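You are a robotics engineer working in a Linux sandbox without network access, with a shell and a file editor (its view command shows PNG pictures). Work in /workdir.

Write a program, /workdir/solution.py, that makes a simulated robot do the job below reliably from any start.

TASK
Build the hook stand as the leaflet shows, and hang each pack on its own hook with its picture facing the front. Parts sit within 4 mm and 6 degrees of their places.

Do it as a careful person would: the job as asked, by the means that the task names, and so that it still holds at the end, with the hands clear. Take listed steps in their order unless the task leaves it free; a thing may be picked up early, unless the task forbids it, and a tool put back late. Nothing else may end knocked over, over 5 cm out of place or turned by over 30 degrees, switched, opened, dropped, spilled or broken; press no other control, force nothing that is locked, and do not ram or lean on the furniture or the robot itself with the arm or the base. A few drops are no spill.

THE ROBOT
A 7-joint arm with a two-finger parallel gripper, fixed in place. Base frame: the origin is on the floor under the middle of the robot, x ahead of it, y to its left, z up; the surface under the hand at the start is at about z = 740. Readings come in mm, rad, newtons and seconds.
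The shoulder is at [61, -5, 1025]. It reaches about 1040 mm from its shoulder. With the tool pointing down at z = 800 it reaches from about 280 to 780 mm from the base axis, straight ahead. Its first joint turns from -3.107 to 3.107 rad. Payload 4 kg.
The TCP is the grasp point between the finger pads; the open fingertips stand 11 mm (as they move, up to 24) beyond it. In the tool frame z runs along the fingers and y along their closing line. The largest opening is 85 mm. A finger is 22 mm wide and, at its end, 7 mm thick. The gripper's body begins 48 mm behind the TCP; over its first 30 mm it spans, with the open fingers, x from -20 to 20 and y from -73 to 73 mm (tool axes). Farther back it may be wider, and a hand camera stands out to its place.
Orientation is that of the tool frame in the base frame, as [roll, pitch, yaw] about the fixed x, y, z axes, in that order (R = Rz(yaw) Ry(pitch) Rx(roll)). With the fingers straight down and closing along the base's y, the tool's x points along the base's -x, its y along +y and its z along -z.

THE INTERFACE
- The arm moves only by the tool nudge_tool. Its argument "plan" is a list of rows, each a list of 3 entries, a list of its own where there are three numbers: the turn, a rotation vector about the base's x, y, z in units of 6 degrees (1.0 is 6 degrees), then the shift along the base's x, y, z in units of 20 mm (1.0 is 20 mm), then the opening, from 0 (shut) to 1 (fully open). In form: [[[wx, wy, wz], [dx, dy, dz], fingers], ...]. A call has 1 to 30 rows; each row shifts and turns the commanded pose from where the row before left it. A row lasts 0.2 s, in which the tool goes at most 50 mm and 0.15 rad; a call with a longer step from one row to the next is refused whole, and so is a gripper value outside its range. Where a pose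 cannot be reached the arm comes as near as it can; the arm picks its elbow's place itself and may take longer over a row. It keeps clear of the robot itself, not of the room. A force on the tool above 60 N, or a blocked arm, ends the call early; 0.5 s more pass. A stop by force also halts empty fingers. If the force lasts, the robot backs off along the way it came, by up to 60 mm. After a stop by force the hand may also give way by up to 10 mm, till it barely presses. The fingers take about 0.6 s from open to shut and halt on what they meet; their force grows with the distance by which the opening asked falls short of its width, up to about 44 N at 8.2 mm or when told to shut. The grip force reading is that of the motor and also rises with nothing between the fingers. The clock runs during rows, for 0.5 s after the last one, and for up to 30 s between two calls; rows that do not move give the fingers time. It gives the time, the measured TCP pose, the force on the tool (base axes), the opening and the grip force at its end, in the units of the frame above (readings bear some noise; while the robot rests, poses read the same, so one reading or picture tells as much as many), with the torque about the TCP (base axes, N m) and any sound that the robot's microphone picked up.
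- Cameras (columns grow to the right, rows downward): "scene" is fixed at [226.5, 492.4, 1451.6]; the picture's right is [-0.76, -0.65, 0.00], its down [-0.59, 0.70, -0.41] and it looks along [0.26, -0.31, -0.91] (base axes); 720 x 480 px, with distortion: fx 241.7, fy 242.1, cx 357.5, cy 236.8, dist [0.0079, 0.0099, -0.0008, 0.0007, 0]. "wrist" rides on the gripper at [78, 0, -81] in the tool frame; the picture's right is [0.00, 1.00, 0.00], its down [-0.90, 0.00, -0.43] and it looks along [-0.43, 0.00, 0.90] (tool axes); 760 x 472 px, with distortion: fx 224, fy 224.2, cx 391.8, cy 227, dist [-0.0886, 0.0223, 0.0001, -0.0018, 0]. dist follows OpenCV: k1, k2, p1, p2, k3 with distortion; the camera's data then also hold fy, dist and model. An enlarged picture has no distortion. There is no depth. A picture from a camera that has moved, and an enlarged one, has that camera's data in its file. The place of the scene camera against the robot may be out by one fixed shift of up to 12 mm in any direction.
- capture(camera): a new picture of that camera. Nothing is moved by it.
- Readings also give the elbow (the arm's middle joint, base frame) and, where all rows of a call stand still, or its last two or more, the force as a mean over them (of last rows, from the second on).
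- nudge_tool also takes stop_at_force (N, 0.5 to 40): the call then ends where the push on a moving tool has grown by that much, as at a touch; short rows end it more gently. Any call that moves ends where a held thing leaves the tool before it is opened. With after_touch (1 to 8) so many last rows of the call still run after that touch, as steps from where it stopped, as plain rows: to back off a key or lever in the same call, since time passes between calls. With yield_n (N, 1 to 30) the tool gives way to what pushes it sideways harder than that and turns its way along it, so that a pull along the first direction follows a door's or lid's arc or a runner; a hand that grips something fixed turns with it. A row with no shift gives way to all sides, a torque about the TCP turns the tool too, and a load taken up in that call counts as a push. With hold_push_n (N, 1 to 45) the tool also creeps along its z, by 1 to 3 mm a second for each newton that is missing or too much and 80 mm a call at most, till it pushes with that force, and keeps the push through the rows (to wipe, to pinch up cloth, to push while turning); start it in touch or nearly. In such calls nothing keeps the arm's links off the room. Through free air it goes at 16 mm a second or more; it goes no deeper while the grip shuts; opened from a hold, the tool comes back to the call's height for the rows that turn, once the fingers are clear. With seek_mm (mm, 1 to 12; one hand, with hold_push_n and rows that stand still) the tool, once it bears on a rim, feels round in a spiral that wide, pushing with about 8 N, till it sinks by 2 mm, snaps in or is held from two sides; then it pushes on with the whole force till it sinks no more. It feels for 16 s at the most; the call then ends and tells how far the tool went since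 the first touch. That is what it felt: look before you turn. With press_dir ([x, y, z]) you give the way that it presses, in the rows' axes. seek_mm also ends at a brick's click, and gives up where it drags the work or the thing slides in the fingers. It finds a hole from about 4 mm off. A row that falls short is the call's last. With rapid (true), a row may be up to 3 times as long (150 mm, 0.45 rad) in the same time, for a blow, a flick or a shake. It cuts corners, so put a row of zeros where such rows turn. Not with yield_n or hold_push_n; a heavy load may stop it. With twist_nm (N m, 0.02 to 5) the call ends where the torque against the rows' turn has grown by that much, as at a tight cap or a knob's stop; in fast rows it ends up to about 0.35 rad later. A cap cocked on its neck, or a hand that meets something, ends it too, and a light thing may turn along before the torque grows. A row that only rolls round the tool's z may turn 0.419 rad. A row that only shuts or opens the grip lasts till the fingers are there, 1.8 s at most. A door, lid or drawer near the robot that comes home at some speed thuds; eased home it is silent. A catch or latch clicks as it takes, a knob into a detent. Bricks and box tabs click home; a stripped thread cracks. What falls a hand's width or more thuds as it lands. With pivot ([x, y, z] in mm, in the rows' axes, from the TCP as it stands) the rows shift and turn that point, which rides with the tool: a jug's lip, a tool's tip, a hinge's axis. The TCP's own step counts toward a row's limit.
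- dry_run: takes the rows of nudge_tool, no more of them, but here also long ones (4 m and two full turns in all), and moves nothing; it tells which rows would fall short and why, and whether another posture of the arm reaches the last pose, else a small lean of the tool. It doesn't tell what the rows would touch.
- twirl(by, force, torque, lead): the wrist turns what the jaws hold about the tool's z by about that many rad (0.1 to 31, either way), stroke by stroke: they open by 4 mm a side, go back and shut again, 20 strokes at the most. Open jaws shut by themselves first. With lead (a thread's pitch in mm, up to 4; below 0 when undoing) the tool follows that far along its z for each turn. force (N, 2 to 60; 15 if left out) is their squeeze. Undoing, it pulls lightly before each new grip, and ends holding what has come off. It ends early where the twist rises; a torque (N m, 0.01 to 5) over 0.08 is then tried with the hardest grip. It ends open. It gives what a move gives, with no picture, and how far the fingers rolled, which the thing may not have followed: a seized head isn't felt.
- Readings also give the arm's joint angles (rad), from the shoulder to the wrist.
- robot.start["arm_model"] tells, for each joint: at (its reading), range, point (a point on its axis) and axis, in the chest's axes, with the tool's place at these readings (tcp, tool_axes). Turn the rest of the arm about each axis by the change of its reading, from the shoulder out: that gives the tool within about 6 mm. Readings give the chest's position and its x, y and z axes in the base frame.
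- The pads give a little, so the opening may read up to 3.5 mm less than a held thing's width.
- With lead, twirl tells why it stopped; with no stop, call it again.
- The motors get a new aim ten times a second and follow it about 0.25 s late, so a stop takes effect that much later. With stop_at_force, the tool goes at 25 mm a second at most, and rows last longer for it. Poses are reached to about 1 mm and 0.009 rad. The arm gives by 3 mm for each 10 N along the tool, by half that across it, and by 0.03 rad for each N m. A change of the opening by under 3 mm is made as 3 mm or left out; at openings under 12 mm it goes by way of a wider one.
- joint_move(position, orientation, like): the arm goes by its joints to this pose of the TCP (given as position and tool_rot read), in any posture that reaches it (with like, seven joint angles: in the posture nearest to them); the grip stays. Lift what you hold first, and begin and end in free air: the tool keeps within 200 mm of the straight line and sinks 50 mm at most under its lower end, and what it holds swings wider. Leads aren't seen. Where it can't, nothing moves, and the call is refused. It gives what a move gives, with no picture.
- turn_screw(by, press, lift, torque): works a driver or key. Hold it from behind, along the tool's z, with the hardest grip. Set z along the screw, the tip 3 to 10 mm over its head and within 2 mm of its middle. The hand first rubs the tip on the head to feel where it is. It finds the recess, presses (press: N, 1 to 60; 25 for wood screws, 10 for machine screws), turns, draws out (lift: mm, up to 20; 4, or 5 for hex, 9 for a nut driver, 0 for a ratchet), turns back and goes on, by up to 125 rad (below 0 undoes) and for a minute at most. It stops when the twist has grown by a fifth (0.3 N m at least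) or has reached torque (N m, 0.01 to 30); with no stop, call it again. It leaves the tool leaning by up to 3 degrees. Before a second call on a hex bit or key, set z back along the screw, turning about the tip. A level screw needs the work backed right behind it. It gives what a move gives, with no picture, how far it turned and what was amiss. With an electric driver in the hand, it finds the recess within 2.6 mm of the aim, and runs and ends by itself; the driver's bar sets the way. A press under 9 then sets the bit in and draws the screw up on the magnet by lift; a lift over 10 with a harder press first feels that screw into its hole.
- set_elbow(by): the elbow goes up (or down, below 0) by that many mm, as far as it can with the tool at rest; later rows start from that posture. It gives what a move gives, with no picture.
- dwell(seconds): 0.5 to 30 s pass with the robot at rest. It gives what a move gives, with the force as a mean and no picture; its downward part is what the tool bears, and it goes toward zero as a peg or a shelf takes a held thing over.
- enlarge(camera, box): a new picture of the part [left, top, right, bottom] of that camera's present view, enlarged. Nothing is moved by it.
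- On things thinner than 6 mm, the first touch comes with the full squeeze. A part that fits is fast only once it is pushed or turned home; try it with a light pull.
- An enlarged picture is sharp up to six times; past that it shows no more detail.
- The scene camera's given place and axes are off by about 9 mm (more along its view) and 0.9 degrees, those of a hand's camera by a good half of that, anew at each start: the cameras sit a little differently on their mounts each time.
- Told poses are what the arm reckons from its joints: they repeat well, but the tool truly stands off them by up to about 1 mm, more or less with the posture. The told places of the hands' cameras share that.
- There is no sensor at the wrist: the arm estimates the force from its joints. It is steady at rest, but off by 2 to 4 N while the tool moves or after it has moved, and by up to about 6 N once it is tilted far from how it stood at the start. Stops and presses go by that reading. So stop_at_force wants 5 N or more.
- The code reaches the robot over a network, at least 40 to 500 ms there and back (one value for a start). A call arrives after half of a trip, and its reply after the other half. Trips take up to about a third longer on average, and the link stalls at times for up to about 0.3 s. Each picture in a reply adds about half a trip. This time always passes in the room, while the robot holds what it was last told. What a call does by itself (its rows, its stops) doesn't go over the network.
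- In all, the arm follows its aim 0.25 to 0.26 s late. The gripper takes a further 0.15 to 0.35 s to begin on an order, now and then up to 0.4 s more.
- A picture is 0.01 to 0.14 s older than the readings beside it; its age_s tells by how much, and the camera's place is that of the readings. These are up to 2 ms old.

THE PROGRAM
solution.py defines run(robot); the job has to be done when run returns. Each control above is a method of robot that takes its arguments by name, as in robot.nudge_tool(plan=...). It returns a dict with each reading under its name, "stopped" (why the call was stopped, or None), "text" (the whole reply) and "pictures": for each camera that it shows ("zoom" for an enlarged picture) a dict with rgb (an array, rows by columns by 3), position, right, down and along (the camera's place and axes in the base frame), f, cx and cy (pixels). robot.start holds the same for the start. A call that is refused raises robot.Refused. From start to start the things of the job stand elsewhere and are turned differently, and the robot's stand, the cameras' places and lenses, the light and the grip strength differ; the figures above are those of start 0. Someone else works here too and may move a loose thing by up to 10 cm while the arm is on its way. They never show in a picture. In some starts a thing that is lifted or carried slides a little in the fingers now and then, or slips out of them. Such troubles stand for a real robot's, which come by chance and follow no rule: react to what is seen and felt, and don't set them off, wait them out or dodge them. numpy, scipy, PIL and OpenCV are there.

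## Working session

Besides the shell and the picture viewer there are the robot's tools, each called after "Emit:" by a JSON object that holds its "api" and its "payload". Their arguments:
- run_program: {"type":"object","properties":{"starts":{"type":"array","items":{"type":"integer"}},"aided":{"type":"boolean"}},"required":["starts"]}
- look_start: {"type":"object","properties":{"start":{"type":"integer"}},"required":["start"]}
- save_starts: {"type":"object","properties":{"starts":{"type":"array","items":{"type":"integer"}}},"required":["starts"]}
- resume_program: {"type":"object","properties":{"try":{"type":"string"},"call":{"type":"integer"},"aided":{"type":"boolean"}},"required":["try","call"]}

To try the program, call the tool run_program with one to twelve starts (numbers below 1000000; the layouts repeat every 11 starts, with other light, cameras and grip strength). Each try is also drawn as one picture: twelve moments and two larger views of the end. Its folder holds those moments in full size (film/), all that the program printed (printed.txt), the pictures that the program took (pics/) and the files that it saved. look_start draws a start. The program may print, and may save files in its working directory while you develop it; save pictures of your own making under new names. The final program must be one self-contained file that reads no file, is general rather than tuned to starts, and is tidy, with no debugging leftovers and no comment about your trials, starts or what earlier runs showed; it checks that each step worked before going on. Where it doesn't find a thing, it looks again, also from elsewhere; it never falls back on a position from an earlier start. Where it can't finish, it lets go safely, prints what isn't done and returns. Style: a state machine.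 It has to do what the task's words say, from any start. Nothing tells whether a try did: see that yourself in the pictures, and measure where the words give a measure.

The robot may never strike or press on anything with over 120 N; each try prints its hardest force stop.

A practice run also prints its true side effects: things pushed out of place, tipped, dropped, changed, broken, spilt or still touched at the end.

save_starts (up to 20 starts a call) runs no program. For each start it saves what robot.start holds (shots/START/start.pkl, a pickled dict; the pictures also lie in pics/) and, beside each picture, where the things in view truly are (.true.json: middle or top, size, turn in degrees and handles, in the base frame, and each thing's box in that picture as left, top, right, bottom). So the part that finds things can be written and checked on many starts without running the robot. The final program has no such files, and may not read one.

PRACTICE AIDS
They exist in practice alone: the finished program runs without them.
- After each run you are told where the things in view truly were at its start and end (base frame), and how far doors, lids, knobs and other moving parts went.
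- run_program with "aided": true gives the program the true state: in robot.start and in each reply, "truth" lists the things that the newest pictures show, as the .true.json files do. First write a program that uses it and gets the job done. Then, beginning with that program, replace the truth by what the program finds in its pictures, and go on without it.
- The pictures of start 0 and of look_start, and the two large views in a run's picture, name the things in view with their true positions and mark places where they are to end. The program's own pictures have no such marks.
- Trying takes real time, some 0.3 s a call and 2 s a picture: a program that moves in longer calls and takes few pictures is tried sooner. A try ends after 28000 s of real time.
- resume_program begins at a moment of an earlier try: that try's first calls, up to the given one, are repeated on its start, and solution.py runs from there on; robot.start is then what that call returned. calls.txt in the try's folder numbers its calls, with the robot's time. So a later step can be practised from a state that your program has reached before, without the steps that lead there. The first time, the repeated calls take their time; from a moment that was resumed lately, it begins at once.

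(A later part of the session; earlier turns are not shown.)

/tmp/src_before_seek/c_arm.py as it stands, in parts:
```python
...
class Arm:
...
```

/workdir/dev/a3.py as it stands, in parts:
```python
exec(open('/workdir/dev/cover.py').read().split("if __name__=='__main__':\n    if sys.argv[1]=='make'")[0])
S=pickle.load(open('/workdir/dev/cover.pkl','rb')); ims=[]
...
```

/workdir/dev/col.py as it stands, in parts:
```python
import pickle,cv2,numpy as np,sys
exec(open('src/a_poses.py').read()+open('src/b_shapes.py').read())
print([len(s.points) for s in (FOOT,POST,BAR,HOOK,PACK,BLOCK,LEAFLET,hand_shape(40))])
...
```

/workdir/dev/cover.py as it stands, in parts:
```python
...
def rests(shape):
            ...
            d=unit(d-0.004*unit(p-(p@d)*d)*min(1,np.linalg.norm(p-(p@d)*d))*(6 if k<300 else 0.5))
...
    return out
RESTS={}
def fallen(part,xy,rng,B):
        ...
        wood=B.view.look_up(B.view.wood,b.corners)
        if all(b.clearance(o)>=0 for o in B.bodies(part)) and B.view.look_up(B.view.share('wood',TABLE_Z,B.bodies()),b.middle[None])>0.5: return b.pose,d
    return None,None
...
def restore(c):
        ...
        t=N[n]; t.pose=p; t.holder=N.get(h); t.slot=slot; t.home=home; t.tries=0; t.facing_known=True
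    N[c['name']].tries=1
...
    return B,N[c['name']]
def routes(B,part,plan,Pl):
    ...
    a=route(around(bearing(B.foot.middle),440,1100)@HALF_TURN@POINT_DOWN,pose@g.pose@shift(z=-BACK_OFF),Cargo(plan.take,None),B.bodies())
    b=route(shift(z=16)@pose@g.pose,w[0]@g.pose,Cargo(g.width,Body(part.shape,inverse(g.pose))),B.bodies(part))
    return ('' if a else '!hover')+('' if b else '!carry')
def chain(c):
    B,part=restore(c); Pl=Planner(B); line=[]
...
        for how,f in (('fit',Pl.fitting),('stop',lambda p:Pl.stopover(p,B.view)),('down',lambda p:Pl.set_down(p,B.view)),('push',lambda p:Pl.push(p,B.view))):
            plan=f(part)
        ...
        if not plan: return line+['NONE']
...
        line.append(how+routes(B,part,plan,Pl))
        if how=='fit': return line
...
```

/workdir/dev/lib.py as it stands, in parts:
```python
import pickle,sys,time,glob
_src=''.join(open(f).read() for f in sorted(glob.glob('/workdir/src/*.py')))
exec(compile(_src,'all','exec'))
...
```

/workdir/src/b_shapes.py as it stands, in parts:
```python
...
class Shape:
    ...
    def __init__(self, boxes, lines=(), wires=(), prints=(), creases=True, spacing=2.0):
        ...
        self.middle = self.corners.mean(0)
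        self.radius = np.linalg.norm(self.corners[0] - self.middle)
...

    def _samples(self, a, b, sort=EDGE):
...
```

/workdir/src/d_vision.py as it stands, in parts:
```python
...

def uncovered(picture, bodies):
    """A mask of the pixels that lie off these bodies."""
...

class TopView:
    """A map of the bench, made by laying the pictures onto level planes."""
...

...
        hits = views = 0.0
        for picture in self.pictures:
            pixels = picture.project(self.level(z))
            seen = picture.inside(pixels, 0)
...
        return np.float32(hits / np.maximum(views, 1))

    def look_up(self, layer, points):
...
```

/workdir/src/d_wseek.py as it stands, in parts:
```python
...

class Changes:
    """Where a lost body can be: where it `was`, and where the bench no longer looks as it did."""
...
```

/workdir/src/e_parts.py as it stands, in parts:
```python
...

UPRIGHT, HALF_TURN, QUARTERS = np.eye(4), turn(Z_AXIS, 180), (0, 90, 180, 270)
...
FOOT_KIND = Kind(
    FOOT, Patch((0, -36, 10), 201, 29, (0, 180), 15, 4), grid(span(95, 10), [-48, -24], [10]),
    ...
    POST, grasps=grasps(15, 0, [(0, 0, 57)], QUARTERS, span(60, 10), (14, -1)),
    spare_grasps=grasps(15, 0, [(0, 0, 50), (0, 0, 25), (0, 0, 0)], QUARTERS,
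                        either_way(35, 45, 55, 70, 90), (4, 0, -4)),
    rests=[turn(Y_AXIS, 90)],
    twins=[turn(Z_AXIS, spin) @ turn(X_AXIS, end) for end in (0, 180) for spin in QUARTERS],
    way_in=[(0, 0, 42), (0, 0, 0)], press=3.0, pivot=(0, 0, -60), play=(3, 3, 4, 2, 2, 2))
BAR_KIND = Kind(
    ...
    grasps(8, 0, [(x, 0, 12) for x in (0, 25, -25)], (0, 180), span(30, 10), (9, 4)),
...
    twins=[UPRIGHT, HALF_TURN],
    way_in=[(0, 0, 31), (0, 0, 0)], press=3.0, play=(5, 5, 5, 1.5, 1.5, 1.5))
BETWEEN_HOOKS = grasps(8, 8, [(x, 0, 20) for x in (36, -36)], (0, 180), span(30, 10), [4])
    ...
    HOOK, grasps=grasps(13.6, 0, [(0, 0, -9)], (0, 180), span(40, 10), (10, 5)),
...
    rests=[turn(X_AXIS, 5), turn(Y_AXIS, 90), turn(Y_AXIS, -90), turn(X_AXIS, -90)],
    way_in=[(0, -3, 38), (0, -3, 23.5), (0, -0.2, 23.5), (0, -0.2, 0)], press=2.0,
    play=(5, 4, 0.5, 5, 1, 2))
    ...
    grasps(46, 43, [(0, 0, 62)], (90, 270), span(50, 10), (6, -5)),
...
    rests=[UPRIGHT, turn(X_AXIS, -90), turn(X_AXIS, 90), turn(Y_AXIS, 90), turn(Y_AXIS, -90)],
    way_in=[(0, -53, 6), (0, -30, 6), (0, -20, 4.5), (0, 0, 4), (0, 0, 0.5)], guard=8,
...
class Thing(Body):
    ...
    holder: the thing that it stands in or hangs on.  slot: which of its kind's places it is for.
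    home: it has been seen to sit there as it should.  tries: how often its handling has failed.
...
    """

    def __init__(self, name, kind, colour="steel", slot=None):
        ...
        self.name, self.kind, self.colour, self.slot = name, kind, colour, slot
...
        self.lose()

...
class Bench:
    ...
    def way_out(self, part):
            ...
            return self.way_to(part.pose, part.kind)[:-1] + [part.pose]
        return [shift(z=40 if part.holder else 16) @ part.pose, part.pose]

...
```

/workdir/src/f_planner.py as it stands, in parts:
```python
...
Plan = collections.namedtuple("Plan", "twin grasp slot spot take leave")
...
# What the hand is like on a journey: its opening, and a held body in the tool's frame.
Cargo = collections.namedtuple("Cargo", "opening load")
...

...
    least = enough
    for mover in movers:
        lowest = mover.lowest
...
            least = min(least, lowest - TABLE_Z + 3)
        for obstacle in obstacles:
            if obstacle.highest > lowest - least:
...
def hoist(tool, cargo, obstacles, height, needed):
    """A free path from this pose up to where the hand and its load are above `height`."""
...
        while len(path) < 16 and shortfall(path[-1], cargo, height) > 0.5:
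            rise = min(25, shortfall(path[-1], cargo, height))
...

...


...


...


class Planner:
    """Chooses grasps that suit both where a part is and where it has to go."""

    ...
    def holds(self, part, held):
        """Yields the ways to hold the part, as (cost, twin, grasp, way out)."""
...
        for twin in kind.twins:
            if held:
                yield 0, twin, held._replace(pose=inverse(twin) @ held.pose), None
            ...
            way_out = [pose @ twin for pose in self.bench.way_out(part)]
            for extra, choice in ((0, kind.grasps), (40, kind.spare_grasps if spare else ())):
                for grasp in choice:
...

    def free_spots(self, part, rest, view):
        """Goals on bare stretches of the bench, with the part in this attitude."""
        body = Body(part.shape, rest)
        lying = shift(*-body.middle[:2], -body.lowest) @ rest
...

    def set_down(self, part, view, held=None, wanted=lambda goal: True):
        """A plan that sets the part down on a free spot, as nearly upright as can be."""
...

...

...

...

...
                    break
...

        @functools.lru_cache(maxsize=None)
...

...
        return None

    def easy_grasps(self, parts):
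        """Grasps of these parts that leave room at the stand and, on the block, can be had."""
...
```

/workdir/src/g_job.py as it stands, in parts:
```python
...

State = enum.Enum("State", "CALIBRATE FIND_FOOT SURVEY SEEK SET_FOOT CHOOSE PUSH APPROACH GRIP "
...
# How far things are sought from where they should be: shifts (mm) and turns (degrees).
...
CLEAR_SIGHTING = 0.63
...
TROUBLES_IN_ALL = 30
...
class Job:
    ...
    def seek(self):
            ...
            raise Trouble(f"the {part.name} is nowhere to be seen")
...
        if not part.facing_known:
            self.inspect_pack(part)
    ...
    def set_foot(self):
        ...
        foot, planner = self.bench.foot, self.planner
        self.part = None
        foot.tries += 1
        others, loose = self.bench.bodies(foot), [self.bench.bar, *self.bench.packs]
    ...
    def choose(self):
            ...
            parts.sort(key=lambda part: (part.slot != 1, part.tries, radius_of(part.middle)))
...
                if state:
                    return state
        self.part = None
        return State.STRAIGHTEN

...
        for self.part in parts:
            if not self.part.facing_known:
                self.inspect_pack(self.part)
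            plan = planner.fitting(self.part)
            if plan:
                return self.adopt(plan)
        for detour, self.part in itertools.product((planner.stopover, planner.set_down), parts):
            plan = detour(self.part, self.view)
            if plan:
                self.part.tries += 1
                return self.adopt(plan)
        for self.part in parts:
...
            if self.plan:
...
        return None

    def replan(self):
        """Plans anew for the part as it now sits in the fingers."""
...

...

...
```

View /workdir/v/a.jpg

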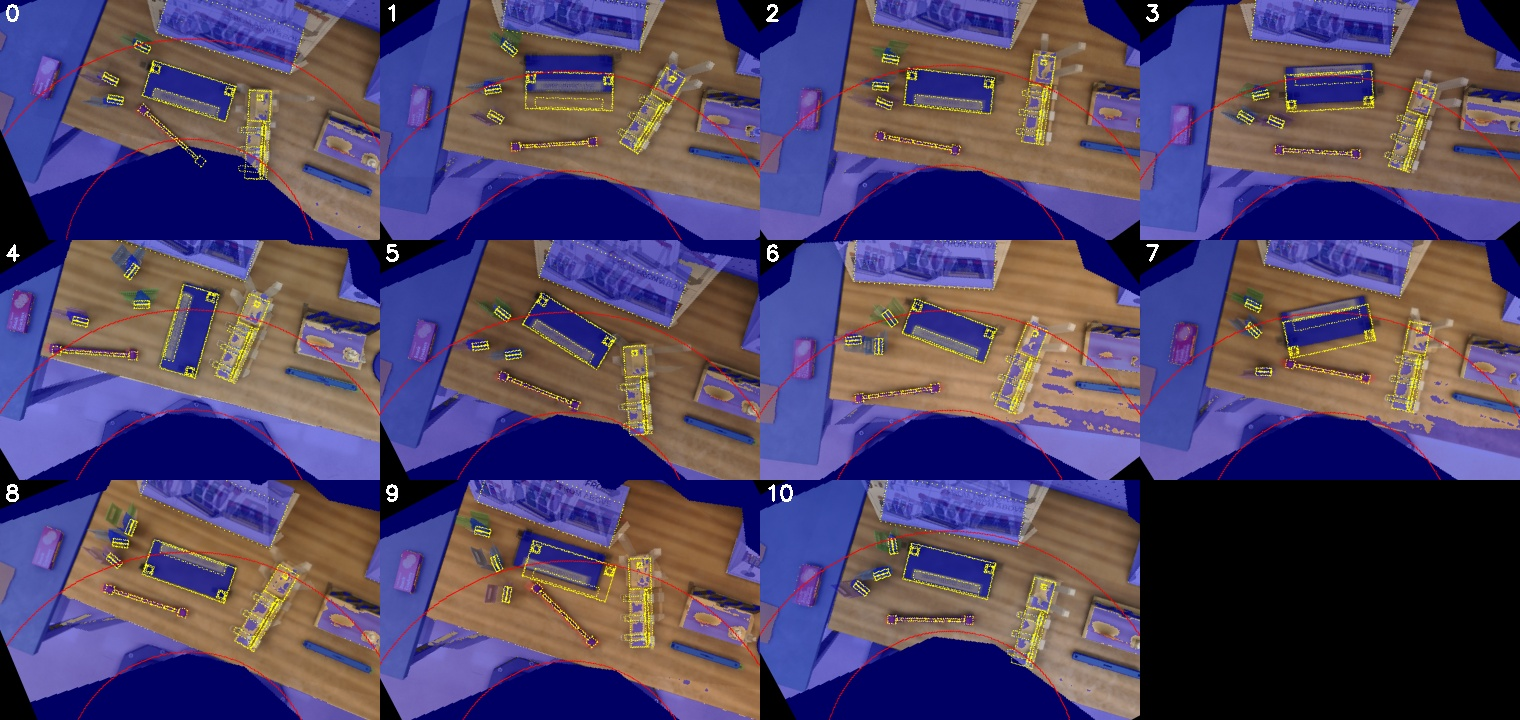

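```bash
cd /workdir && python3 - <<'E'
def sub(path, old, new):
    s=open(path).read(); assert s.count(old)==1,(path,old,s.count(old)); open(path,'w').write(s.replace(old,new))
V,P,F,J='src/d_vision.py','src/e_parts.py','src/f_planner.py','src/g_job.py'
sub(V,'''    def share(self, colour, z):
        """For each cell at this height, the share of its views that show the colour."""
        hits = views = 0.0
        for picture in self.pictures:
            pixels = picture.project(self.level(z))
            seen = picture.inside(pixels, 0)
            hits = hits + seen * sample(picture.mask(colour, self.white), pixels)
            views = views + seen
        return np.float32(hits / np.maximum(views, 1))
''','''    def share(self, colour, z, known=()):
        """For each cell at this height, the share of its views with the colour or a known body."""
        hits = views = 0.0
        for picture in self.pictures:
            pixels = picture.project(self.level(z))
            seen = picture.inside(pixels, 0)
            mask = np.maximum(picture.mask(colour, self.white), 1 - uncovered(picture, known))
            hits, views = hits + seen * sample(mask, pixels), views + seen
        return np.float32(hits / np.maximum(views, 1))
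''')
s=open('src/d_wseek.py').read(); u=s[s.index('def uncovered'):s.index('class Changes')]
sub('src/d_wseek.py',u,''); sub(V,'class TopView:',u+'class TopView:')
sub('src/b_shapes.py','''        self.radius = np.linalg.norm(self.corners[0] - self.middle)
''','''        self.radius = np.linalg.norm(self.corners[0] - self.middle)
        self.core = np.average(self.boxes.mean(2), 0, np.ptp(self.boxes, axis=2).prod(1))
''')
# grasps
sub(P,'''UPRIGHT, HALF_TURN, QUARTERS = np.eye(4), turn(Z_AXIS, 180), (0, 90, 180, 270)
''','''UPRIGHT, HALF_TURN, QUARTERS = np.eye(4), turn(Z_AXIS, 180), (0, 90, 180, 270)
ALL_ROUND = np.arange(-180, 180, 15)
''')
sub(P,'''grasps(15, 0, [(0, 0, 50), (0, 0, 25)], QUARTERS,
                        either_way(35, 45, 55, 70, 90), (4, 0, -4)),''','''grasps(15, 0, [(0, 0, 50), (0, 0, 25), (0, 0, 0)], QUARTERS,
                        either_way(35, 45, 55, 70, 90), (4, 0, -4)),''')
sub(P,'''    grasps(8, 0, [(x, 0, 12) for x in (0, 36, -36)], (0, 180),
           either_way(35, 45, 55, 125, 135, 145), [3])
    + [grasp for side in (-90, 90) for grasp in grasps(
        24.2, 0, [(36, 0, 13.1), (-36, 0, 13.1)], (0, 180), either_way(35, 45, 55), (2, -1),
        turn(X_AXIS, side))],
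    rests=[UPRIGHT, turn(Y_AXIS, 90)], twins=[UPRIGHT, HALF_TURN],''','''    grasps(8, 0, [(x, 0, 12) for x in (0, 36, -36)], (0, 180), ALL_ROUND, [3])
    + grasps(24.2, 0, [(36, 0, 13.1), (-36, 0, 13.1)], (0, 180), ALL_ROUND, (2, -1),
             turn(X_AXIS, 90)),
    rests=[UPRIGHT, turn(Y_AXIS, 90), turn(X_AXIS, 90), turn(X_AXIS, 180)],
    twins=[UPRIGHT, HALF_TURN],''')
sub(P,'''    spare_grasps=grasps(13.6, 0, [(0, 0, -9)], (0, 180), either_way(*range(0, 121, 15)), (4, -1))
    + grasps(26, 0, [(0, 0, -12)], (90, 270), np.arange(-180, 180, 15), (4, -2)),
    rests=[turn(X_AXIS, 5), turn(Y_AXIS, 90), turn(Y_AXIS, -90), turn(X_AXIS, -90)], lift=40,
''','''    spare_grasps=grasps(13.6, 0, [(0, 0, -9), (0, 0, -15)], (0, 180), ALL_ROUND, (4, -1, -4))
    + grasps(26, 0, [(0, 0, -12)], (90, 270), ALL_ROUND, (4, -2, -6)),
    rests=[turn(X_AXIS, 5), turn(Y_AXIS, 90), turn(Y_AXIS, -90), turn(X_AXIS, -90)],
''')
sub(P,'''    grasps(46, 43, [(0, 0, 55), (0, 0, 30)], (90, 270), either_way(35, 45, 55, 70, 90), (6, 0))
    + grasps(21.8, 19, [(0, 0, 50), (0, 0, 30)], (0, 180), either_way(35, 45, 55, 70, 90), (6, -5)),
''','''    grasps(46, 43, [(0, 0, 55), (0, 0, 30)], (90, 270), ALL_ROUND, (6, 0, -4))
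    + grasps(21.8, 19, [(0, 0, 50), (0, 0, 30)], (0, 180), ALL_ROUND, (6, -5)),
''')
sub(P,"    lift: float = 20.0  # how far it is lifted to come free\n","")
sub(P,"    lift=40, way_in=[(0, 0, 42)","    way_in=[(0, 0, 42)")
sub(P,"[shift(z=part.kind.lift) @ part.pose, part.pose]","[shift(z=40 if part.holder else 16) @ part.pose, part.pose]")
sub(P,'''    home: it has been seen to sit there as it should.  tries: how often its handling has failed.
''','''    home: it has been seen to sit there as it should.  tries: how often its handling has failed.
    fallen: it was lost once and had to be sought.
''')
sub(P,"        self.tries = 0\n","        self.tries, self.fallen = 0, False\n")
# planner
sub(F,'''# What the hand is like on a journey''','''# The tool's poses before and after pushing a part along the bench.
Push = collections.namedtuple("Push", "start end")
PUSH_OPENING = 6.0
# What the hand is like on a journey''')
sub(F,'''    for slant, by_leaning in itertools.product((0, -0.4, 0.3), (False, True)):
        path = [tool]
''','''    ways = [(0, *way) for way in itertools.product((0, -0.4, 0.3), (False, True))]
    for back, slant, by_leaning in ways + [(50, 0, False), (100, 0, False)]:
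        path = [tool, tool @ shift(z=-back)] if back else [tool]
''')
s=open(F).read(); old=s[s.index('    def free_spots'):s.index('    def set_down')]
sub(F,old,'''    def free_spots(self, part, rest, view):
        """Goals on bare stretches of the bench, with the part in this attitude."""
        body = Body(part.shape, rest)
        lying = shift(*-body.middle[:2], -body.lowest) @ rest
        obstacles, spots = self.bench.bodies(part), []
        ground, near = view.share("wood", TABLE_Z, obstacles), bearing(self.bench.foot.middle)
        for offset, radius, angle in grid(np.arange(-18, 46, 3), np.arange(380, 681, 25),
                                          np.arange(0, 360, 30)):
            body.pose = around(near + offset, radius, TABLE_Z) @ turn(Z_AXIS, angle) @ lying
            if stands_safely(body, view, ground):
                spare = elbow_room(body, obstacles)
                if spare > 10:
                    spots.append((abs(offset) + abs(radius - 500) / 8 - 4 * spare, body.pose))
        return [(None, pose) for _, pose in sorted(spots, key=lambda spot: spot[0])[:72]]

''')
sub(F,'''class Planner:
''','''def stands_safely(body, view, ground):
    """Whether the map shows the bench top, and nothing unknown, under and round the body."""
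    rim = body.corners + 25 * unit((body.corners - body.middle) * [1, 1, 0])
    points = [body.middle + share * (rim - body.middle) for share in (0, 0.4, 0.7, 1)]
    return view.look_up(ground, np.vstack(points)).min() > 0.5


def elbow_room(body, obstacles, enough=35.0):
    """The free space round a resting body and in a widening cone above it."""
    return min(room([Body(body.shape, shift(z=rise) @ body.pose)], obstacles, enough + rise / 5,
                    over_bench=False) - rise / 5 for rise in (3, 60, 120))


def pushing_poses(part, way):
    """Yields tool poses with the fingertips just behind the part, as seen along this way."""
    core, across = carry(part.pose, part.shape.core), np.cross(Z_AXIS, way)
    for lean, aside, roll, offset, height in itertools.product(
            (0, 20, 40, 55), (0, 30, -30), (180, 135, 225, 90, 270), (0, 7, -7), (3.5, 13.5)):
        tool = turn(Z_AXIS, bearing(core) + aside) @ turn(Y_AXIS, -lean) @ turn(Z_AXIS, roll)
        tool = shift(*core + offset * across) @ tool @ POINT_DOWN
        hand = hand_at(tool @ shift(z=-fingertip(PUSH_OPENING)), PUSH_OPENING)
        hand.pose = shift(z=TABLE_Z + height - hand.lowest) @ hand.pose
        if part.lowest - 3 < hand.lowest < part.highest - 6:
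            while hand.clearance(part, 5) < 5:
                hand.pose = shift(*5 * -way) @ hand.pose
            yield hand.pose


class Planner:
''')
sub(F,'''def room(movers, obstacles, enough=12.0):
    """The least gap between the moving bodies and the obstacles."""
    least = enough
    for mover in movers:
        lowest = mover.lowest
        least = min(least, lowest - TABLE_Z + 3)
''','''def room(movers, obstacles, enough=12.0, over_bench=True):
    """The least gap between the moving bodies and the obstacles or the bench top."""
    least = enough
    for mover in movers:
        lowest = mover.lowest
        if over_bench:
            least = min(least, lowest - TABLE_Z + 3)
''')
sub(F,'''    def easy_grasps(self''','''    def push(self, part, view):
        """A push that brings a part that cannot be taken to where there is more room for it."""
        obstacles, cargo = self.bench.bodies(part), Cargo(PUSH_OPENING, None)
        ground = view.share("wood", TABLE_Z, [part, *obstacles])

        def freedom(body):
            return elbow_room(body, obstacles) - max(0, abs(radius_of(body.middle) - 520) - 120) / 2

        def brushing(pose):
            return room([Body(part.shape, shift(z=3) @ pose)], obstacles, 2, over_bench=False)

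        moves, now = [], freedom(part)
        for angle in range(0, 360, 15):
            way = turn(Z_AXIS, angle)[:3, 0]
            for length in range(15, 181, 15):
                body = Body(part.shape, shift(*length * way) @ part.pose)
                if brushing(body.pose) < brushing(part.pose) - 1.5:
                    break
                if stands_safely(body, view, ground):
                    moves.append((freedom(body) - now - length / 20, angle, length))

        @functools.lru_cache(maxsize=None)
        def starts(angle):
            return [tool for tool in pushing_poses(part, turn(Z_AXIS, angle)[:3, 0])
                    if ease(tool) > 3
                    and is_clear([tool, tool @ shift(z=-BACK_OFF)], cargo, [part, *obstacles], 2)]

        for _, angle, length in sorted((move for move in moves if move[0] > 0), reverse=True):
            for start in starts(angle):
                end = shift(*(length + 7) * turn(Z_AXIS, angle)[:3, 0]) @ start
                above = [tool @ shift(z=-BACK_OFF) for tool in (start, end)]
                if (is_clear([start, end, above[1]], cargo, obstacles, 2) and
                        all(hoist(tool, cargo, obstacles, CLEAR_HEIGHT, 2) for tool in above)):
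                    return Push(start, end)
        return None

    def easy_grasps(self''')
# job
sub(J,'''SET_FOOT CHOOSE APPROACH GRIP CARRY "
                           "INSERT SET_DOWN RELEASE VERIFY STRAIGHTEN REVIEW PARK DONE")''','''SET_FOOT CHOOSE PUSH APPROACH GRIP "
                           "CARRY INSERT SET_DOWN RELEASE VERIFY STRAIGHTEN REVIEW PARK DONE")''')
sub(J,"        part.pose = best.pose\n","        part.pose, part.fallen = best.pose, True\n")
s=open(J).read(); old=s[s.index("            for self.part in parts:\n                if not self.part.facing_known"):s.index("        self.part = None\n        return State.STRAIGHTEN")]
sub(J,old,'''            # What has fallen is fetched before more parts get in the way.
            for group in ([part for part in parts if part.fallen], parts):
                state = self.plan_for(group)
                if state:
                    return state
''')
sub(J,'''    def replan(self):''','''    def plan_for(self, parts):
        """Plans the simplest move that gets one of the parts on; None where there is none."""
        planner = self.planner
        for self.part in parts:
            if not self.part.facing_known:
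                self.inspect_pack(self.part)
            plan = planner.fitting(self.part)
            if plan:
                return self.adopt(plan)
            self.part.tries += self.part.fallen
        for detour, self.part in itertools.product((planner.stopover, planner.set_down), parts):
            plan = detour(self.part, self.view)
            if plan:
                self.part.tries += 1
                return self.adopt(plan)
        for self.part in parts:
            self.plan = not self.part.holder and planner.push(self.part, self.view)
            if self.plan:
                return State.PUSH
        return None

    def replan(self):''')
sub(J,'''            self.part.tries += self.part.fallen
''','')
sub(J,'''    def approach(self):''','''    def push(self):
        """Pushes a part that cannot be taken out into the open, where it is sought anew."""
        start, end = self.plan
        self.part.tries += 1
        self.arm.opening = PUSH_OPENING
        self.travel(start @ shift(z=-BACK_OFF), watch=True)
        if self.go([start], step=8, guard=8):
            self.go([end], step=4, guard=6)
            self.go([shift(*4 * unit(start[:3, 3] - end[:3, 3])) @ self.arm.aim], settle=0)
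        self.let_go(PUSH_OPENING)
        self.part.lose()
        return State.SURVEY

    def approach(self):''')
sub(F,'''(40, kind.spare_grasps if part.tries else ())''','''(40, kind.spare_grasps if spare else ())''')
sub(F,'''        kind = part.kind
        for twin in kind.twins:
            if held:''','''        kind, spare = part.kind, part.tries or part.fallen
        for twin in kind.twins:
            if held:''')
sub(J,"TRIES_PER_PART = 12","TRIES_PER_PART = 15")
# the test
C='dev/cover.py'
sub(C,"        out.append(d)\n","        out.append(d if shape is HOOK else np.eye(3)[np.abs(d).argmax()]*np.sign(d[np.abs(d).argmax()]))\n")
sub(C,"shift(z=part.kind.lift)","shift(z=16)")
sub(C,"('down',lambda p:Pl.set_down(p,B.view))):","('down',lambda p:Pl.set_down(p,B.view)),('push',lambda p:Pl.push(p,B.view))):")
sub(C,"    for k in range(4):\n","    for k in range(6):\n")
sub(C,"        line.append(how+routes","""        if how=='push':
            d=plan.end[:3,3]-plan.start[:3,3]; part.pose=shift(*(d-7*unit(d)))@part.pose; low=Body(part.shape,shift(z=TABLE_Z-part.lowest)@part.pose)
            if low.clearance(B.foot)>0: part.pose=low.pose
            line.append('push'); continue
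        line.append(how+routes""")
sub(C,"if all(b.clearance(o)>=0 for o in B.bodies(part)) and radius_of(b.middle)>330:","if all(b.clearance(o)>=0 for o in B.bodies(part)) and B.view.look_up(B.view.share('wood',TABLE_Z,B.bodies()),b.middle[None])>0.5:")
sub(C,"""    N[c['name']].tries=1
""","""    N[c['name']].tries=1
    if not hasattr(B,'first'): B.first=[Body(t.shape,t.pose) for t in bench_of(c['s']).bodies()]
    for p in B.view.pictures:
        if not hasattr(p,'fixed'): p._masks['wood']=np.maximum(p.mask('wood',B.view.white),1-uncovered(p,B.first)); p.fixed=1
""")
E
bash dev/mk.sh; export OMP_NUM_THREADS=1; python3 dev/cover.py make; timeout 280 python3 dev/cover.py 0 9 11 12 17 18 19 20 24 | cut -c1-150 &  timeout 280 python3 dev/cover.py 0 162 163 165 171 172 180 181 | cut -c1-150; wait
```

```text
297
162 6 post 1 push>stop>fit r569 down [-1. -0. -0.] foot [179.  -7.   8.] near [('hook block', 7), ('hook 1', 10), ('hook 2', 7)] 39s
163 6 post 1 stop>fit r598 down [0. 1. 0.] foot [155.  20.   8.] near [('foot', 6)] 15s
165 6 post 2 stop>fit r710 down [-1. -0. -0.] foot [-42.  87.   8.] near [('foot', 8), ('leaf', 0)] 18s
171 6 hook 3 push>NONE r528 down [ 0.  -0.3  0.9] foot [143. -52.   7.] near [('foot', 2)] 69s
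172 6 hook 3 fit r506 down [-0.   0.6 -0.8] foot [ 94. -84.  29.] near [('foot', 6)] 0s
180 6 green pack stop>fit r543 down [0. 1. 0.] foot [-36. -93.  11.] near [('foot', 8)] 17s
181 6 green pack down>stop>fit r642 down [-1. -0. -0.] foot [-158.  -52.   23.] near [('foot', 15)] 82s
9 0 hook 3 fit r364 down [-0.   0.6 -0.8] foot [ 312. -170.   29.] near [('hook block', 7)] 1s
11 0 hook 3 fit r402 down [ 1.  -0.1  0. ] foot [ 311. -127.   11.] near [('hook block', 10), ('hook 2', 19)] 0s
12 0 hook 2 push>NONE r454 down [ 0.  -0.3  0.9] foot [158. -44.   7.] near [('foot', 17), ('hook block', 9)] 98s
17 0 hook 1 fit r479 down [ 0.   0.6 -0.8] foot [ 67. -27.  39.] near [('foot', 0)] 0s
18 0 green pack stop!carry>fit r539 down [-1. -0. -0.] foot [-89. -17.  33.] near [('foot', 0), ('post 1', 14)] 10s
19 0 green pack NONE r599 down [-0. -1. -0.] foot [-8. 79. 11.] near [('foot', 0)] 116s
20 0 green pack stop>fit r433 down [0. 1. 0.] foot [ -83. -135.   11.] near [] 8s
```

```bash
cd /workdir && sed -i 's/spare_grasps=grasps(13.6, 0, \[(0, 0, -9), (0, 0, -15)\], (0, 180), ALL_ROUND, (4, -1, -4))/spare_grasps=grasps(13.6, 0, [(0, 0, -9), (9, 0, -7), (-9, 0, -7)], (0, 180), ALL_ROUND,\n                        (4, -1, -4))/' src/e_parts.py && export OMP_NUM_THREADS=1 && (python3 -m cProfile -o /tmp/p1 dev/cover.py 0 12 181 | cut -c1-120 & python3 -m cProfile -o /tmp/p2 dev/cover.py 0 19 | cut -c1-120; wait); python3 - <<'E'
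import pstats
for f in ('/tmp/p1','/tmp/p2'):
    st=pstats.Stats(f); r=sorted(st.stats.items(),key=lambda kv:-kv[1][3])
    print([(k[2],v[0],round(v[3])) for k,v in r if k[0]=='all'][:22])
E
```

```text
19 0 green pack NONE r599 down [-0. -1. -0.] foot [-8. 79. 11.] near [('foot', 0)] 128s
12 0 hook 2 push>NONE r454 down [ 0.  -0.3  0.9] foot [158. -44.   7.] near [('foot', 17), ('hook block', 9)] 108s
181 6 green pack down>stop>fit r642 down [-1. -0. -0.] foot [-158.  -52.   23.] near [('foot', 15)] 94s
[('set_down', 7, 190), ('<genexpr>', 34, 190), ('room', 176703, 168), ('clearance', 1550883, 166), ('free_spots', 27, 151), ('elbow_room', 53555, 136), ('<genexpr>', 214220, 136), ('box_distance', 3155637, 124), ('stopover', 4, 117), ('choose', 32, 40), ('fitting', 78, 37), ('usable', 76, 36), ('leads_on', 73, 36), ('taking', 1021, 35), ('finger_room', 1758, 20), ('is_clear', 1159, 18), ('carry', 3749143, 18), ('hoist', 767, 17), ('can_rise', 753, 17), ('<genexpr>', 14005, 17), ('inverse', 1967120, 12), ('push', 2, 10)]
[('clearance', 543881, 111), ('box_distance', 1481875, 91), ('room', 64712, 76), ('set_down', 2, 74), ('<genexpr>', 12, 74), ('free_spots', 10, 71), ('elbow_room', 20491, 66), ('<genexpr>', 81964, 66), ('push', 1, 53), ('starts', 12, 52), ('pushing_poses', 4332, 40), ('stopover', 1, 37), ('is_clear', 2792, 12), ('<genexpr>', 5687, 10), ('carry', 1568458, 8), ('inverse', 764938, 5), ('stands_safely', 34384, 3), ('choose', 11, 3), ('ease', 46941, 3), ('posture', 46941, 3), ('highest', 541945, 3), ('twist', 194113, 3)]
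```

```bash
cd /workdir && cat > dev/ed.py <<'E'
def sub(path, old, new):
    s=open(path).read(); assert s.count(old)==1,(path,old,s.count(old)); open(path,'w').write(s.replace(old,new))
def between(path,a,b):
    s=open(path).read(); i=s.index(a); return s[i:s.index(b,i)]
A,B_,C_,V,W,P,F,J=['/workdir/src/'+n+'.py' for n in 'a_poses b_shapes c_arm d_vision d_wseek e_parts f_planner g_job'.split()]
E
python3 - <<'E'
exec(open('/workdir/dev/ed.py').read())
sub(F,between(F,'def stands_safely','def pushing_poses'),'''class Ground:
    """Where on the bench a part may lie."""

    def __init__(self, view, obstacles, known=()):
        self.view, self.bare = view, view.share("wood", TABLE_Z, [*obstacles, *known])
        free = np.ones(self.bare.shape, np.uint8)
        for body in obstacles:
            cells = np.int32((body.corners[:, :2] - view.origin) / MAP_CELL)
            cv2.fillConvexPoly(free, cv2.convexHull(cells), 0)
        outside, inside = (cv2.distanceTransform(mask, cv2.DIST_L2, 5) for mask in (free, 1 - free))
        self.distance = MAP_CELL * (outside - inside)

    def bears(self, body):
        """Whether there is bench top, and nothing unknown, under and round the body."""
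        rim = body.corners + 25 * unit((body.corners - body.middle) * [1, 1, 0])
        points = [body.middle + share * (rim - body.middle) for share in (0, 0.4, 0.7, 1)]
        return self.view.look_up(self.bare, np.vstack(points)).min() > 0.5

    def spare(self, body):
        """How far the points of the body are from the obstacles, seen from above."""
        points = carry(body.pose, body.shape.points[::4])
        return np.minimum(self.view.look_up(self.distance, points), 40)


''')
sub(F,between(F,'        obstacles, spots = self.bench.bodies(part), []','        return [(None, pose)'),'''        ground, near = Ground(view, self.bench.bodies(part)), bearing(self.bench.foot.middle)
        spots = []
        for offset, radius, angle in grid(np.arange(-18, 46, 3), np.arange(380, 681, 25),
                                          np.arange(0, 360, 30)):
            body.pose = around(near + offset, radius, TABLE_Z) @ turn(Z_AXIS, angle) @ lying
            spare = ground.spare(body).min()
            if spare > 12 and ground.bears(body):
                spots.append((abs(offset) + abs(radius - 500) / 8 - 4 * spare, body.pose))
''')
sub(F,'''        ground = view.share("wood", TABLE_Z, [part, *obstacles])

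        def freedom(body):
            return elbow_room(body, obstacles) - max(0, abs(radius_of(body.middle) - 520) - 120) / 2

        def brushing(pose):
            return room([Body(part.shape, shift(z=3) @ pose)], obstacles, 2, over_bench=False)
''','''        ground = Ground(view, obstacles, [part])

        def freedom(body):
            spare, far = ground.spare(body), abs(radius_of(body.middle) - 520)
            return (spare.min() + spare.mean() - max(0, far - 120)) / 2

        def brushing(pose):
            return room([Body(part.shape, shift(z=3) @ pose)], obstacles, 2)
''')
sub(F,"if stands_safely(body, view, ground):","if ground.bears(body):")
sub(F,'''def room(movers, obstacles, enough=12.0, over_bench=True):''','''def room(movers, obstacles, enough=12.0):''')
sub(F,'''        if over_bench:
            least = min(least, lowest - TABLE_Z + 3)
''','''        least = min(least, lowest - TABLE_Z + 3)
''')
sub(F,"if part.lowest - 3 < hand.lowest < part.highest - 6:","if part.lowest - 3 < hand.lowest < part.highest - 6 and ease(hand.pose) > -20:")
E
export OMP_NUM_THREADS=1; (python3 dev/cover.py 0 > /tmp/cov0.txt 2>&1 &); (python3 dev/cover.py 1 > /tmp/cov1.txt 2>&1 &); sleep 570; cat /tmp/cov?.txt | wc -l
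```

```text
87
```

```bash
cd /workdir; for i in $(seq 57); do pgrep -f cover.py >/dev/null || break; sleep 10; done; cat /tmp/cov?.txt | wc -l; bash dev/covsum.sh
```

```text
124
crossbar down>down>down>down>down>down>LOOP 1
crossbar down>stop>fit 2
crossbar fit 1
crossbar push>stop>fit 1
crossbar stop>fit 10
hook NONE 1
hook down>down>stop>fit 1
hook down>stop>fit 1
hook fit 11
hook push>NONE 12
hook push>fit 1
hook push>push>NONE 2
hook push>push>push>NONE 1
hook push>push>push>push>down>down>LOOP 1
hook push>stop>fit 2
hook stop!carry>fit 1
hook stop>fit 9
pack NONE 4
pack down!carry>stop>fit 1
pack down>down>stop>fit 1
pack down>stop>fit 11
pack fit 4
pack push>NONE 3
pack push>down>stop>fit 1
pack stop!carry>fit 1
pack stop>fit 10
post NONE 2
post fit 14
post push>fit 2
post push>push>push>NONE 1
post push>stop>fit 3
post stop>fit 8
```

```bash
cd /workdir; pkill -f cover.py; cat /tmp/cov?.txt | grep -E 'NONE|LOOP|!' | sort -n | sed -E 's/ +/ /g; s/down \[/[/; s/near//' | cut -c1-130; cat > dev/a4.py <<'E'
exec(open('/workdir/dev/cover.py').read().split("if __name__=='__main__':\n    if sys.argv[1]=='make'")[0])
S=pickle.load(open('/workdir/dev/cover.pkl','rb'))
# attitude graph on an empty bench
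for kind,shape in ((HOOK_KIND,HOOK),(BAR_KIND,BAR),(PACK_KIND,PACK)):
    downs=[]
    for c in S:
        B,part=restore(c)
        if part.kind is kind and not any(np.linalg.norm(c['down']-d)<0.15 for d in downs): downs.append(c['down'])
    def lay(R):
        b=Body(shape,R); return shift(z=TABLE_Z-b.lowest)@R
    for d in downs:
        T=np.eye(4); T[:3,:3]=Rotation.align_vectors([[0,0,-1]],[d])[0].as_matrix(); T=lay(T); out=[]
        ok=lambda P,g:(P@g.pose)[2,2]<-0.45 and hand_at(P@g.pose,g.width+8).lowest>TABLE_Z+2
        G=[g for tw in kind.twins for g in [x._replace(pose=tw@x.pose) for x in kind.grasps+kind.spare_grasps] if ok(T,g) and hand_at(T@g.pose,g.width+8).clearance(Body(shape,T))>0]
        for r in kind.rests: out.append(sum(ok(lay(r),g) for g in G))
        print(d.round(2),sum(np.linalg.norm(c['down']-d)<0.15 for c in S if restore(c)[1].kind is kind),len(G),out)
E
python3 dev/a4.py
```

```text
5 0 post 2 NONE r543 [-1. -0. -0.] foot [87. 41. 18.]  [('foot', 0)] 4s
10 0 hook 3 push>NONE r561 [-0. -0.3 0.9] foot [-114. -5. 17.]  [('foot', 0)] 20s
12 0 hook 2 push>NONE r454 [ 0. -0.3 0.9] foot [158. -44. 7.]  [('foot', 17), ('hook block', 9)] 13s
18 0 green pack stop!carry>fit r539 [-1. -0. -0.] foot [-89. -17. 33.]  [('foot', 0), ('post 1', 14)] 3s
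19 0 green pack NONE r599 [-0. -1. -0.] foot [-8. 79. 11.]  [('foot', 0)] 45s
26 0 purple pack push>NONE r547 [-0. -1. -0.] foot [17. 32. 21.]  [('foot', 0), ('green pack', 14)] 113s
36 1 hook 3 push>push>NONE r656 [ 0. -0.3 0.9] foot [12. 39. 17.]  [('foot', 0)] 37s
42 1 hook 1 push>NONE r617 [ 1. -0.1 0. ] foot [81. -4. 21.]  [('foot', 0)] 112s
43 1 hook 1 push>NONE r631 [-0. -0.3 0.9] foot [191. -11. 7.]  [] 16s
44 1 hook 1 push>NONE r618 [ 0. -0.3 0.9] foot [-2. 1. 17.]  [('foot', 0)] 11s
45 1 green pack push>NONE r701 [-0. -1. -0.] foot [-186. 54. 11.]  [('foot', 5), ('post 1', 13)] 17s
47 1 green pack push>NONE r660 [-1. -0. -0.] foot [12. 43. 33.]  [('foot', 0)] 75s
52 1 blue pack down!carry>stop>fit r600 [-1. -0. -0.] foot [-97. -27. 33.]  [('foot', 0)] 33s
65 2 hook 3 push>NONE r550 [ 0. -0.3 0.9] foot [156. -55. 7.]  [('foot', 18)] 13s
66 2 hook 2 push>NONE r590 [ 0. -0.3 0.9] foot [192. -21. 7.]  [('hook block', 4)] 12s
69 2 hook 1 push>NONE r579 [ 0. -0.3 0.9] foot [ 70. -17. 17.]  [('foot', 0)] 12s
78 2 green pack NONE r649 [-0. -1. -0.] foot [-32. 45. 21.]  [('foot', 0), ('post 1', 20), ('blue pack', 20)] 60s
90 3 hook 3 push>NONE r476 [ 0. -0.3 0.9] foot [-128. 182. 7.]  [('hook block', 17)] 13s
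92 3 hook 3 push>push>push>NONE r627 [-1. -0.1 0. ] foot [-41. 8. 21.]  [('foot', 0)] 107s
94 3 hook 2 NONE r507 [ 1. -0.1 0. ] foot [-53. 130. 11.]  [] 4s
95 3 hook 2 push>NONE r588 [ 0. -0.3 0.9] foot [52. 42. 17.]  [('foot', 0)] 89s
96 3 hook 1 push>NONE r626 [ 1. -0.1 0. ] foot [47. 4. 21.]  [('foot', 0)] 76s
97 3 hook 1 push>NONE r634 [ 1. -0.1 0. ] foot [23. -4. 21.]  [('foot', 0)] 124s
98 3 hook 1 push>push>NONE r619 [-0. 1. -0.] foot [-5. 12. 47.]  [('foot', 0)] 56s
102 3 blue pack NONE r651 [1. 0. 0.] foot [-52. -15. 33.]  [('foot', 0)] 74s
104 3 blue pack NONE r675 [1. 0. 0.] foot [-34. -42. 33.]  [('foot', 0)] 53s
110 4 post 1 push>push>push>NONE r711 [0. 1. 0.] foot [-116. 83. 8.]  [('foot', 13), ('hook block', 14), ('hook 1', 9), ('leaf', 4
111 4 post 2 NONE r603 [-0. -1. -0.] foot [ -9. 100. 8.]  [('foot', 16), ('hook block', 4), ('hook 1', 7), ('hook 2', 11), ('hook 
115 4 crossbar down>down>down>down>down>down>LOOP r639 [-0. -1. -0.] foot [ 66. -197. 12.]  [] 22s
117 4 hook 3 push>push>push>push>down>down>LOOP r541 [ 1. -0.1 0. ] foot [ 83. -21. 21.]  [('foot', 0), ('post 2', 14)] 124s
122 4 hook 2 stop!carry>fit r602 [-0. -0.1 -1. ] foot [10. 7. 23.]  [('foot', 0)] 6s
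[-0.    0.63 -0.78] 8 110 [np.int64(95), np.int64(5), np.int64(5), np.int64(13)]
[-0.   -0.34  0.94] 19 43 [np.int64(0), np.int64(0), np.int64(0), np.int64(0)]
[ 1.   -0.08  0.  ] 23 83 [np.int64(21), np.int64(83), np.int64(0), np.int64(0)]
[ 0.    1.   -0.01] 6 26 [np.int64(2), np.int64(0), np.int64(0), np.int64(26)]
[-0.   -0.11 -0.99] 17 225 [np.int64(224), np.int64(24), np.int64(24), np.int64(2)]
[-1.   -0.08  0.  ] 26 83 [np.int64(21), np.int64(0), np.int64(83), np.int64(0)]
[-0. -1. -0.] 9 108 [np.int64(0), np.int64(30), np.int64(108), np.int64(0)]
[0. 1. 0.] 14 108 [np.int64(0), np.int64(30), np.int64(0), np.int64(0)]
[0. 0. 1.] 6 76 [np.int64(0), np.int64(20), np.int64(0), np.int64(76)]
[-0. -0. -1.] 3 172 [np.int64(172), np.int64(32), np.int64(0), np.int64(0)]
[-1. -0. -0.] 1 136 [np.int64(32), np.int64(0), np.int64(30), np.int64(20)]
[-1. -0. -0.] 22 64 [np.int64(18), np.int64(0), np.int64(0), np.int64(0), np.int64(64)]
[-0. -1. -0.] 27 80 [np.int64(22), np.int64(0), np.int64(80), np.int64(0), np.int64(0)]
[0. 1. 0.] 30 80 [np.int64(22), np.int64(80), np.int64(0), np.int64(0), np.int64(0)]
[-0. -0. -1.] 9 196 [np.int64(196), np.int64(22), np.int64(22), np.int64(18), np.int64(18)]
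[1. 0. 0.] 11 64 [np.int64(18), np.int64(0), np.int64(0), np.int64(64), np.int64(0)]
```

```bash
cd /workdir; python3 - <<'E'
import pickle
s=pickle.load(open('shots/0/start.pkl','rb')); m=s['arm_model']; print(type(m), list(m) if isinstance(m,dict) else '')
for j in (m['joints'] if isinstance(m,dict) and 'joints' in m else m): print(j)
E
grep -h ' dq' runs/02*/log.txt runs/016*/log.txt | sed -E 's/.* dq([0-9.]+) e(-?[0-9]+).*/\1/' | sort -n | awk '{a[NR]=$1} END{print a[int(NR*.5)],a[int(NR*.9)],a[int(NR*.99)],a[NR]}'; sed -n 1,12p runs/022_start9/calls.txt | cut -c1-200 | head -3
```

```text
<class 'dict'> ['at', 'range', 'point', 'axis', 'slides', 'tcp', 'tool_axes']
at
range
point
axis
slides
tcp
tool_axes
0.31 0.69 1.07 5.56
1 1.4 s nudge_tool
2 5.7 s nudge_tool
3 5.8 s enlarge
```

```bash
cd /workdir; python3 - <<'E'
import pickle
s=pickle.load(open('shots/0/start.pkl','rb')); m=s['arm_model']; print(m['range'])
E
ls dev/*.py | tr '\n' ' '; grep -l 'q5\|q\[4\]' dev/*.py; grep -h ' dq' runs/02*/log.txt runs/016*/log.txt | awk '{for(i=1;i<=NF;i++) if($i ~ /^dq/){v=substr($i,3)+0; if(v>1.1) print}}' | cut -c1-130 | head -20
```

```text
[[-3.05433, 3.05433], [-2.19911, 2.19911], [-3.05433, 3.05433], [0.03491, 2.53073], [-3.05433, 3.05433], [-2.04204, 2.04204], [-3.05433, 3.05433]]
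dev/a1.py dev/a2.py dev/a3.py dev/a4.py dev/b2.py dev/b3.py dev/b4.py dev/base.py dev/bench.py dev/brief.py dev/c1.py dev/c10.py dev/c2.py dev/c3.py dev/c4.py dev/c5.py dev/c6.py dev/c7.py dev/c8.py dev/c9.py dev/caldata.py dev/col.py dev/cover.py dev/d1.py dev/d2.py dev/d3.py dev/d4.py dev/d5.py dev/d6.py dev/d7.py dev/d8.py dev/drops.py dev/e1.py dev/e2.py dev/e3.py dev/e4.py dev/e5.py dev/e6.py dev/ed.py dev/f1.py dev/fit.py dev/fit_bar.py dev/fit_rest.py dev/g1.py dev/g2.py dev/geo.py dev/lib.py dev/plan_view.py dev/sheet.py dev/t1.py dev/t10.py dev/t11.py dev/t12.py dev/t13.py dev/t2.py dev/t3.py dev/t4.py dev/t5.py dev/t6.py dev/t7.py dev/t8.py dev/t9.py dev/wrap.py    #8 t20 nudge n10 gNone p[ -40.   427.8 1270. ] F[ 0.9  2.1 -0.3] w85.1 f0.1 dq1.39 e12 
   #9 t21 set_e n0 gNone p[ -39.8  427.9 1270. ] F[ 0.9  2.1 -0.3] w85.1 f0.1 dq1.39 e12 
   #11 t24 nudge n6 gNone p[  77.5  440.3 1269.9] F[-0.3  0.4  0.3] w85.1 f0.0 dq1.37 e12 
   #1 t2 nudge n6 gNone p[ 458.6   34.2 1130.5] F[1.2 0.2 0.3] w85.2 f0.0 dq2.22 e-16 
   #48 t141 nudge n27 gNone p[  53.7  440.4 1269.4] F[-0.5  1.9  1.2] w85.2 f0.2 dq1.13 e12 
   #49 t142 set_e n0 gNone p[  53.8  440.5 1269.3] F[-0.4  1.7  1.5] w85.2 f0.1 dq1.13 e12 
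   #97 t238 nudge n19 gNone p[  53.3  439.8 1269.6] F[-1.   0.5  0.5] w84.8 f0.1 dq1.11 e12 
   #98 t239 set_e n0 gNone p[  53.4  440.  1269.5] F[-0.8  0.4  0.6] w84.8 f0.1 dq1.11 e12 
   #127 t340 nudge n20 gNone p[  52.9  439.6 1269.5] F[-0.8  0.3  0.5] w84.8 f0.0 dq1.14 e12 
   #128 t341 set_e n0 gNone p[  53.2  439.8 1269.3] F[-0.7  0.3  0.3] w84.8 f0.0 dq1.14 e12 
   #162 t409 nudge n19 gNone p[ 47.5 532.1 953.1] F[-0.4  0.6  1.8] w68.0 f0.1 dq1.28 e63 
   #1 t2 nudge n5 gNone p[ 460.2   -8.9 1130.4] F[ 0.2  1.  -0.1] w85.1 f0.2 dq5.56 e-23 
   #164 t376 nudge n10 gNone p[ -16.   433.5 1269.6] F[-0.7  1.4  1.8] w84.7 f0.1 dq1.17 e12 
   #165 t377 set_e n0 gNone p[ -15.8  433.3 1269.9] F[-0.7  1.3  1.7] w84.7 f0.1 dq1.17 e12 
```

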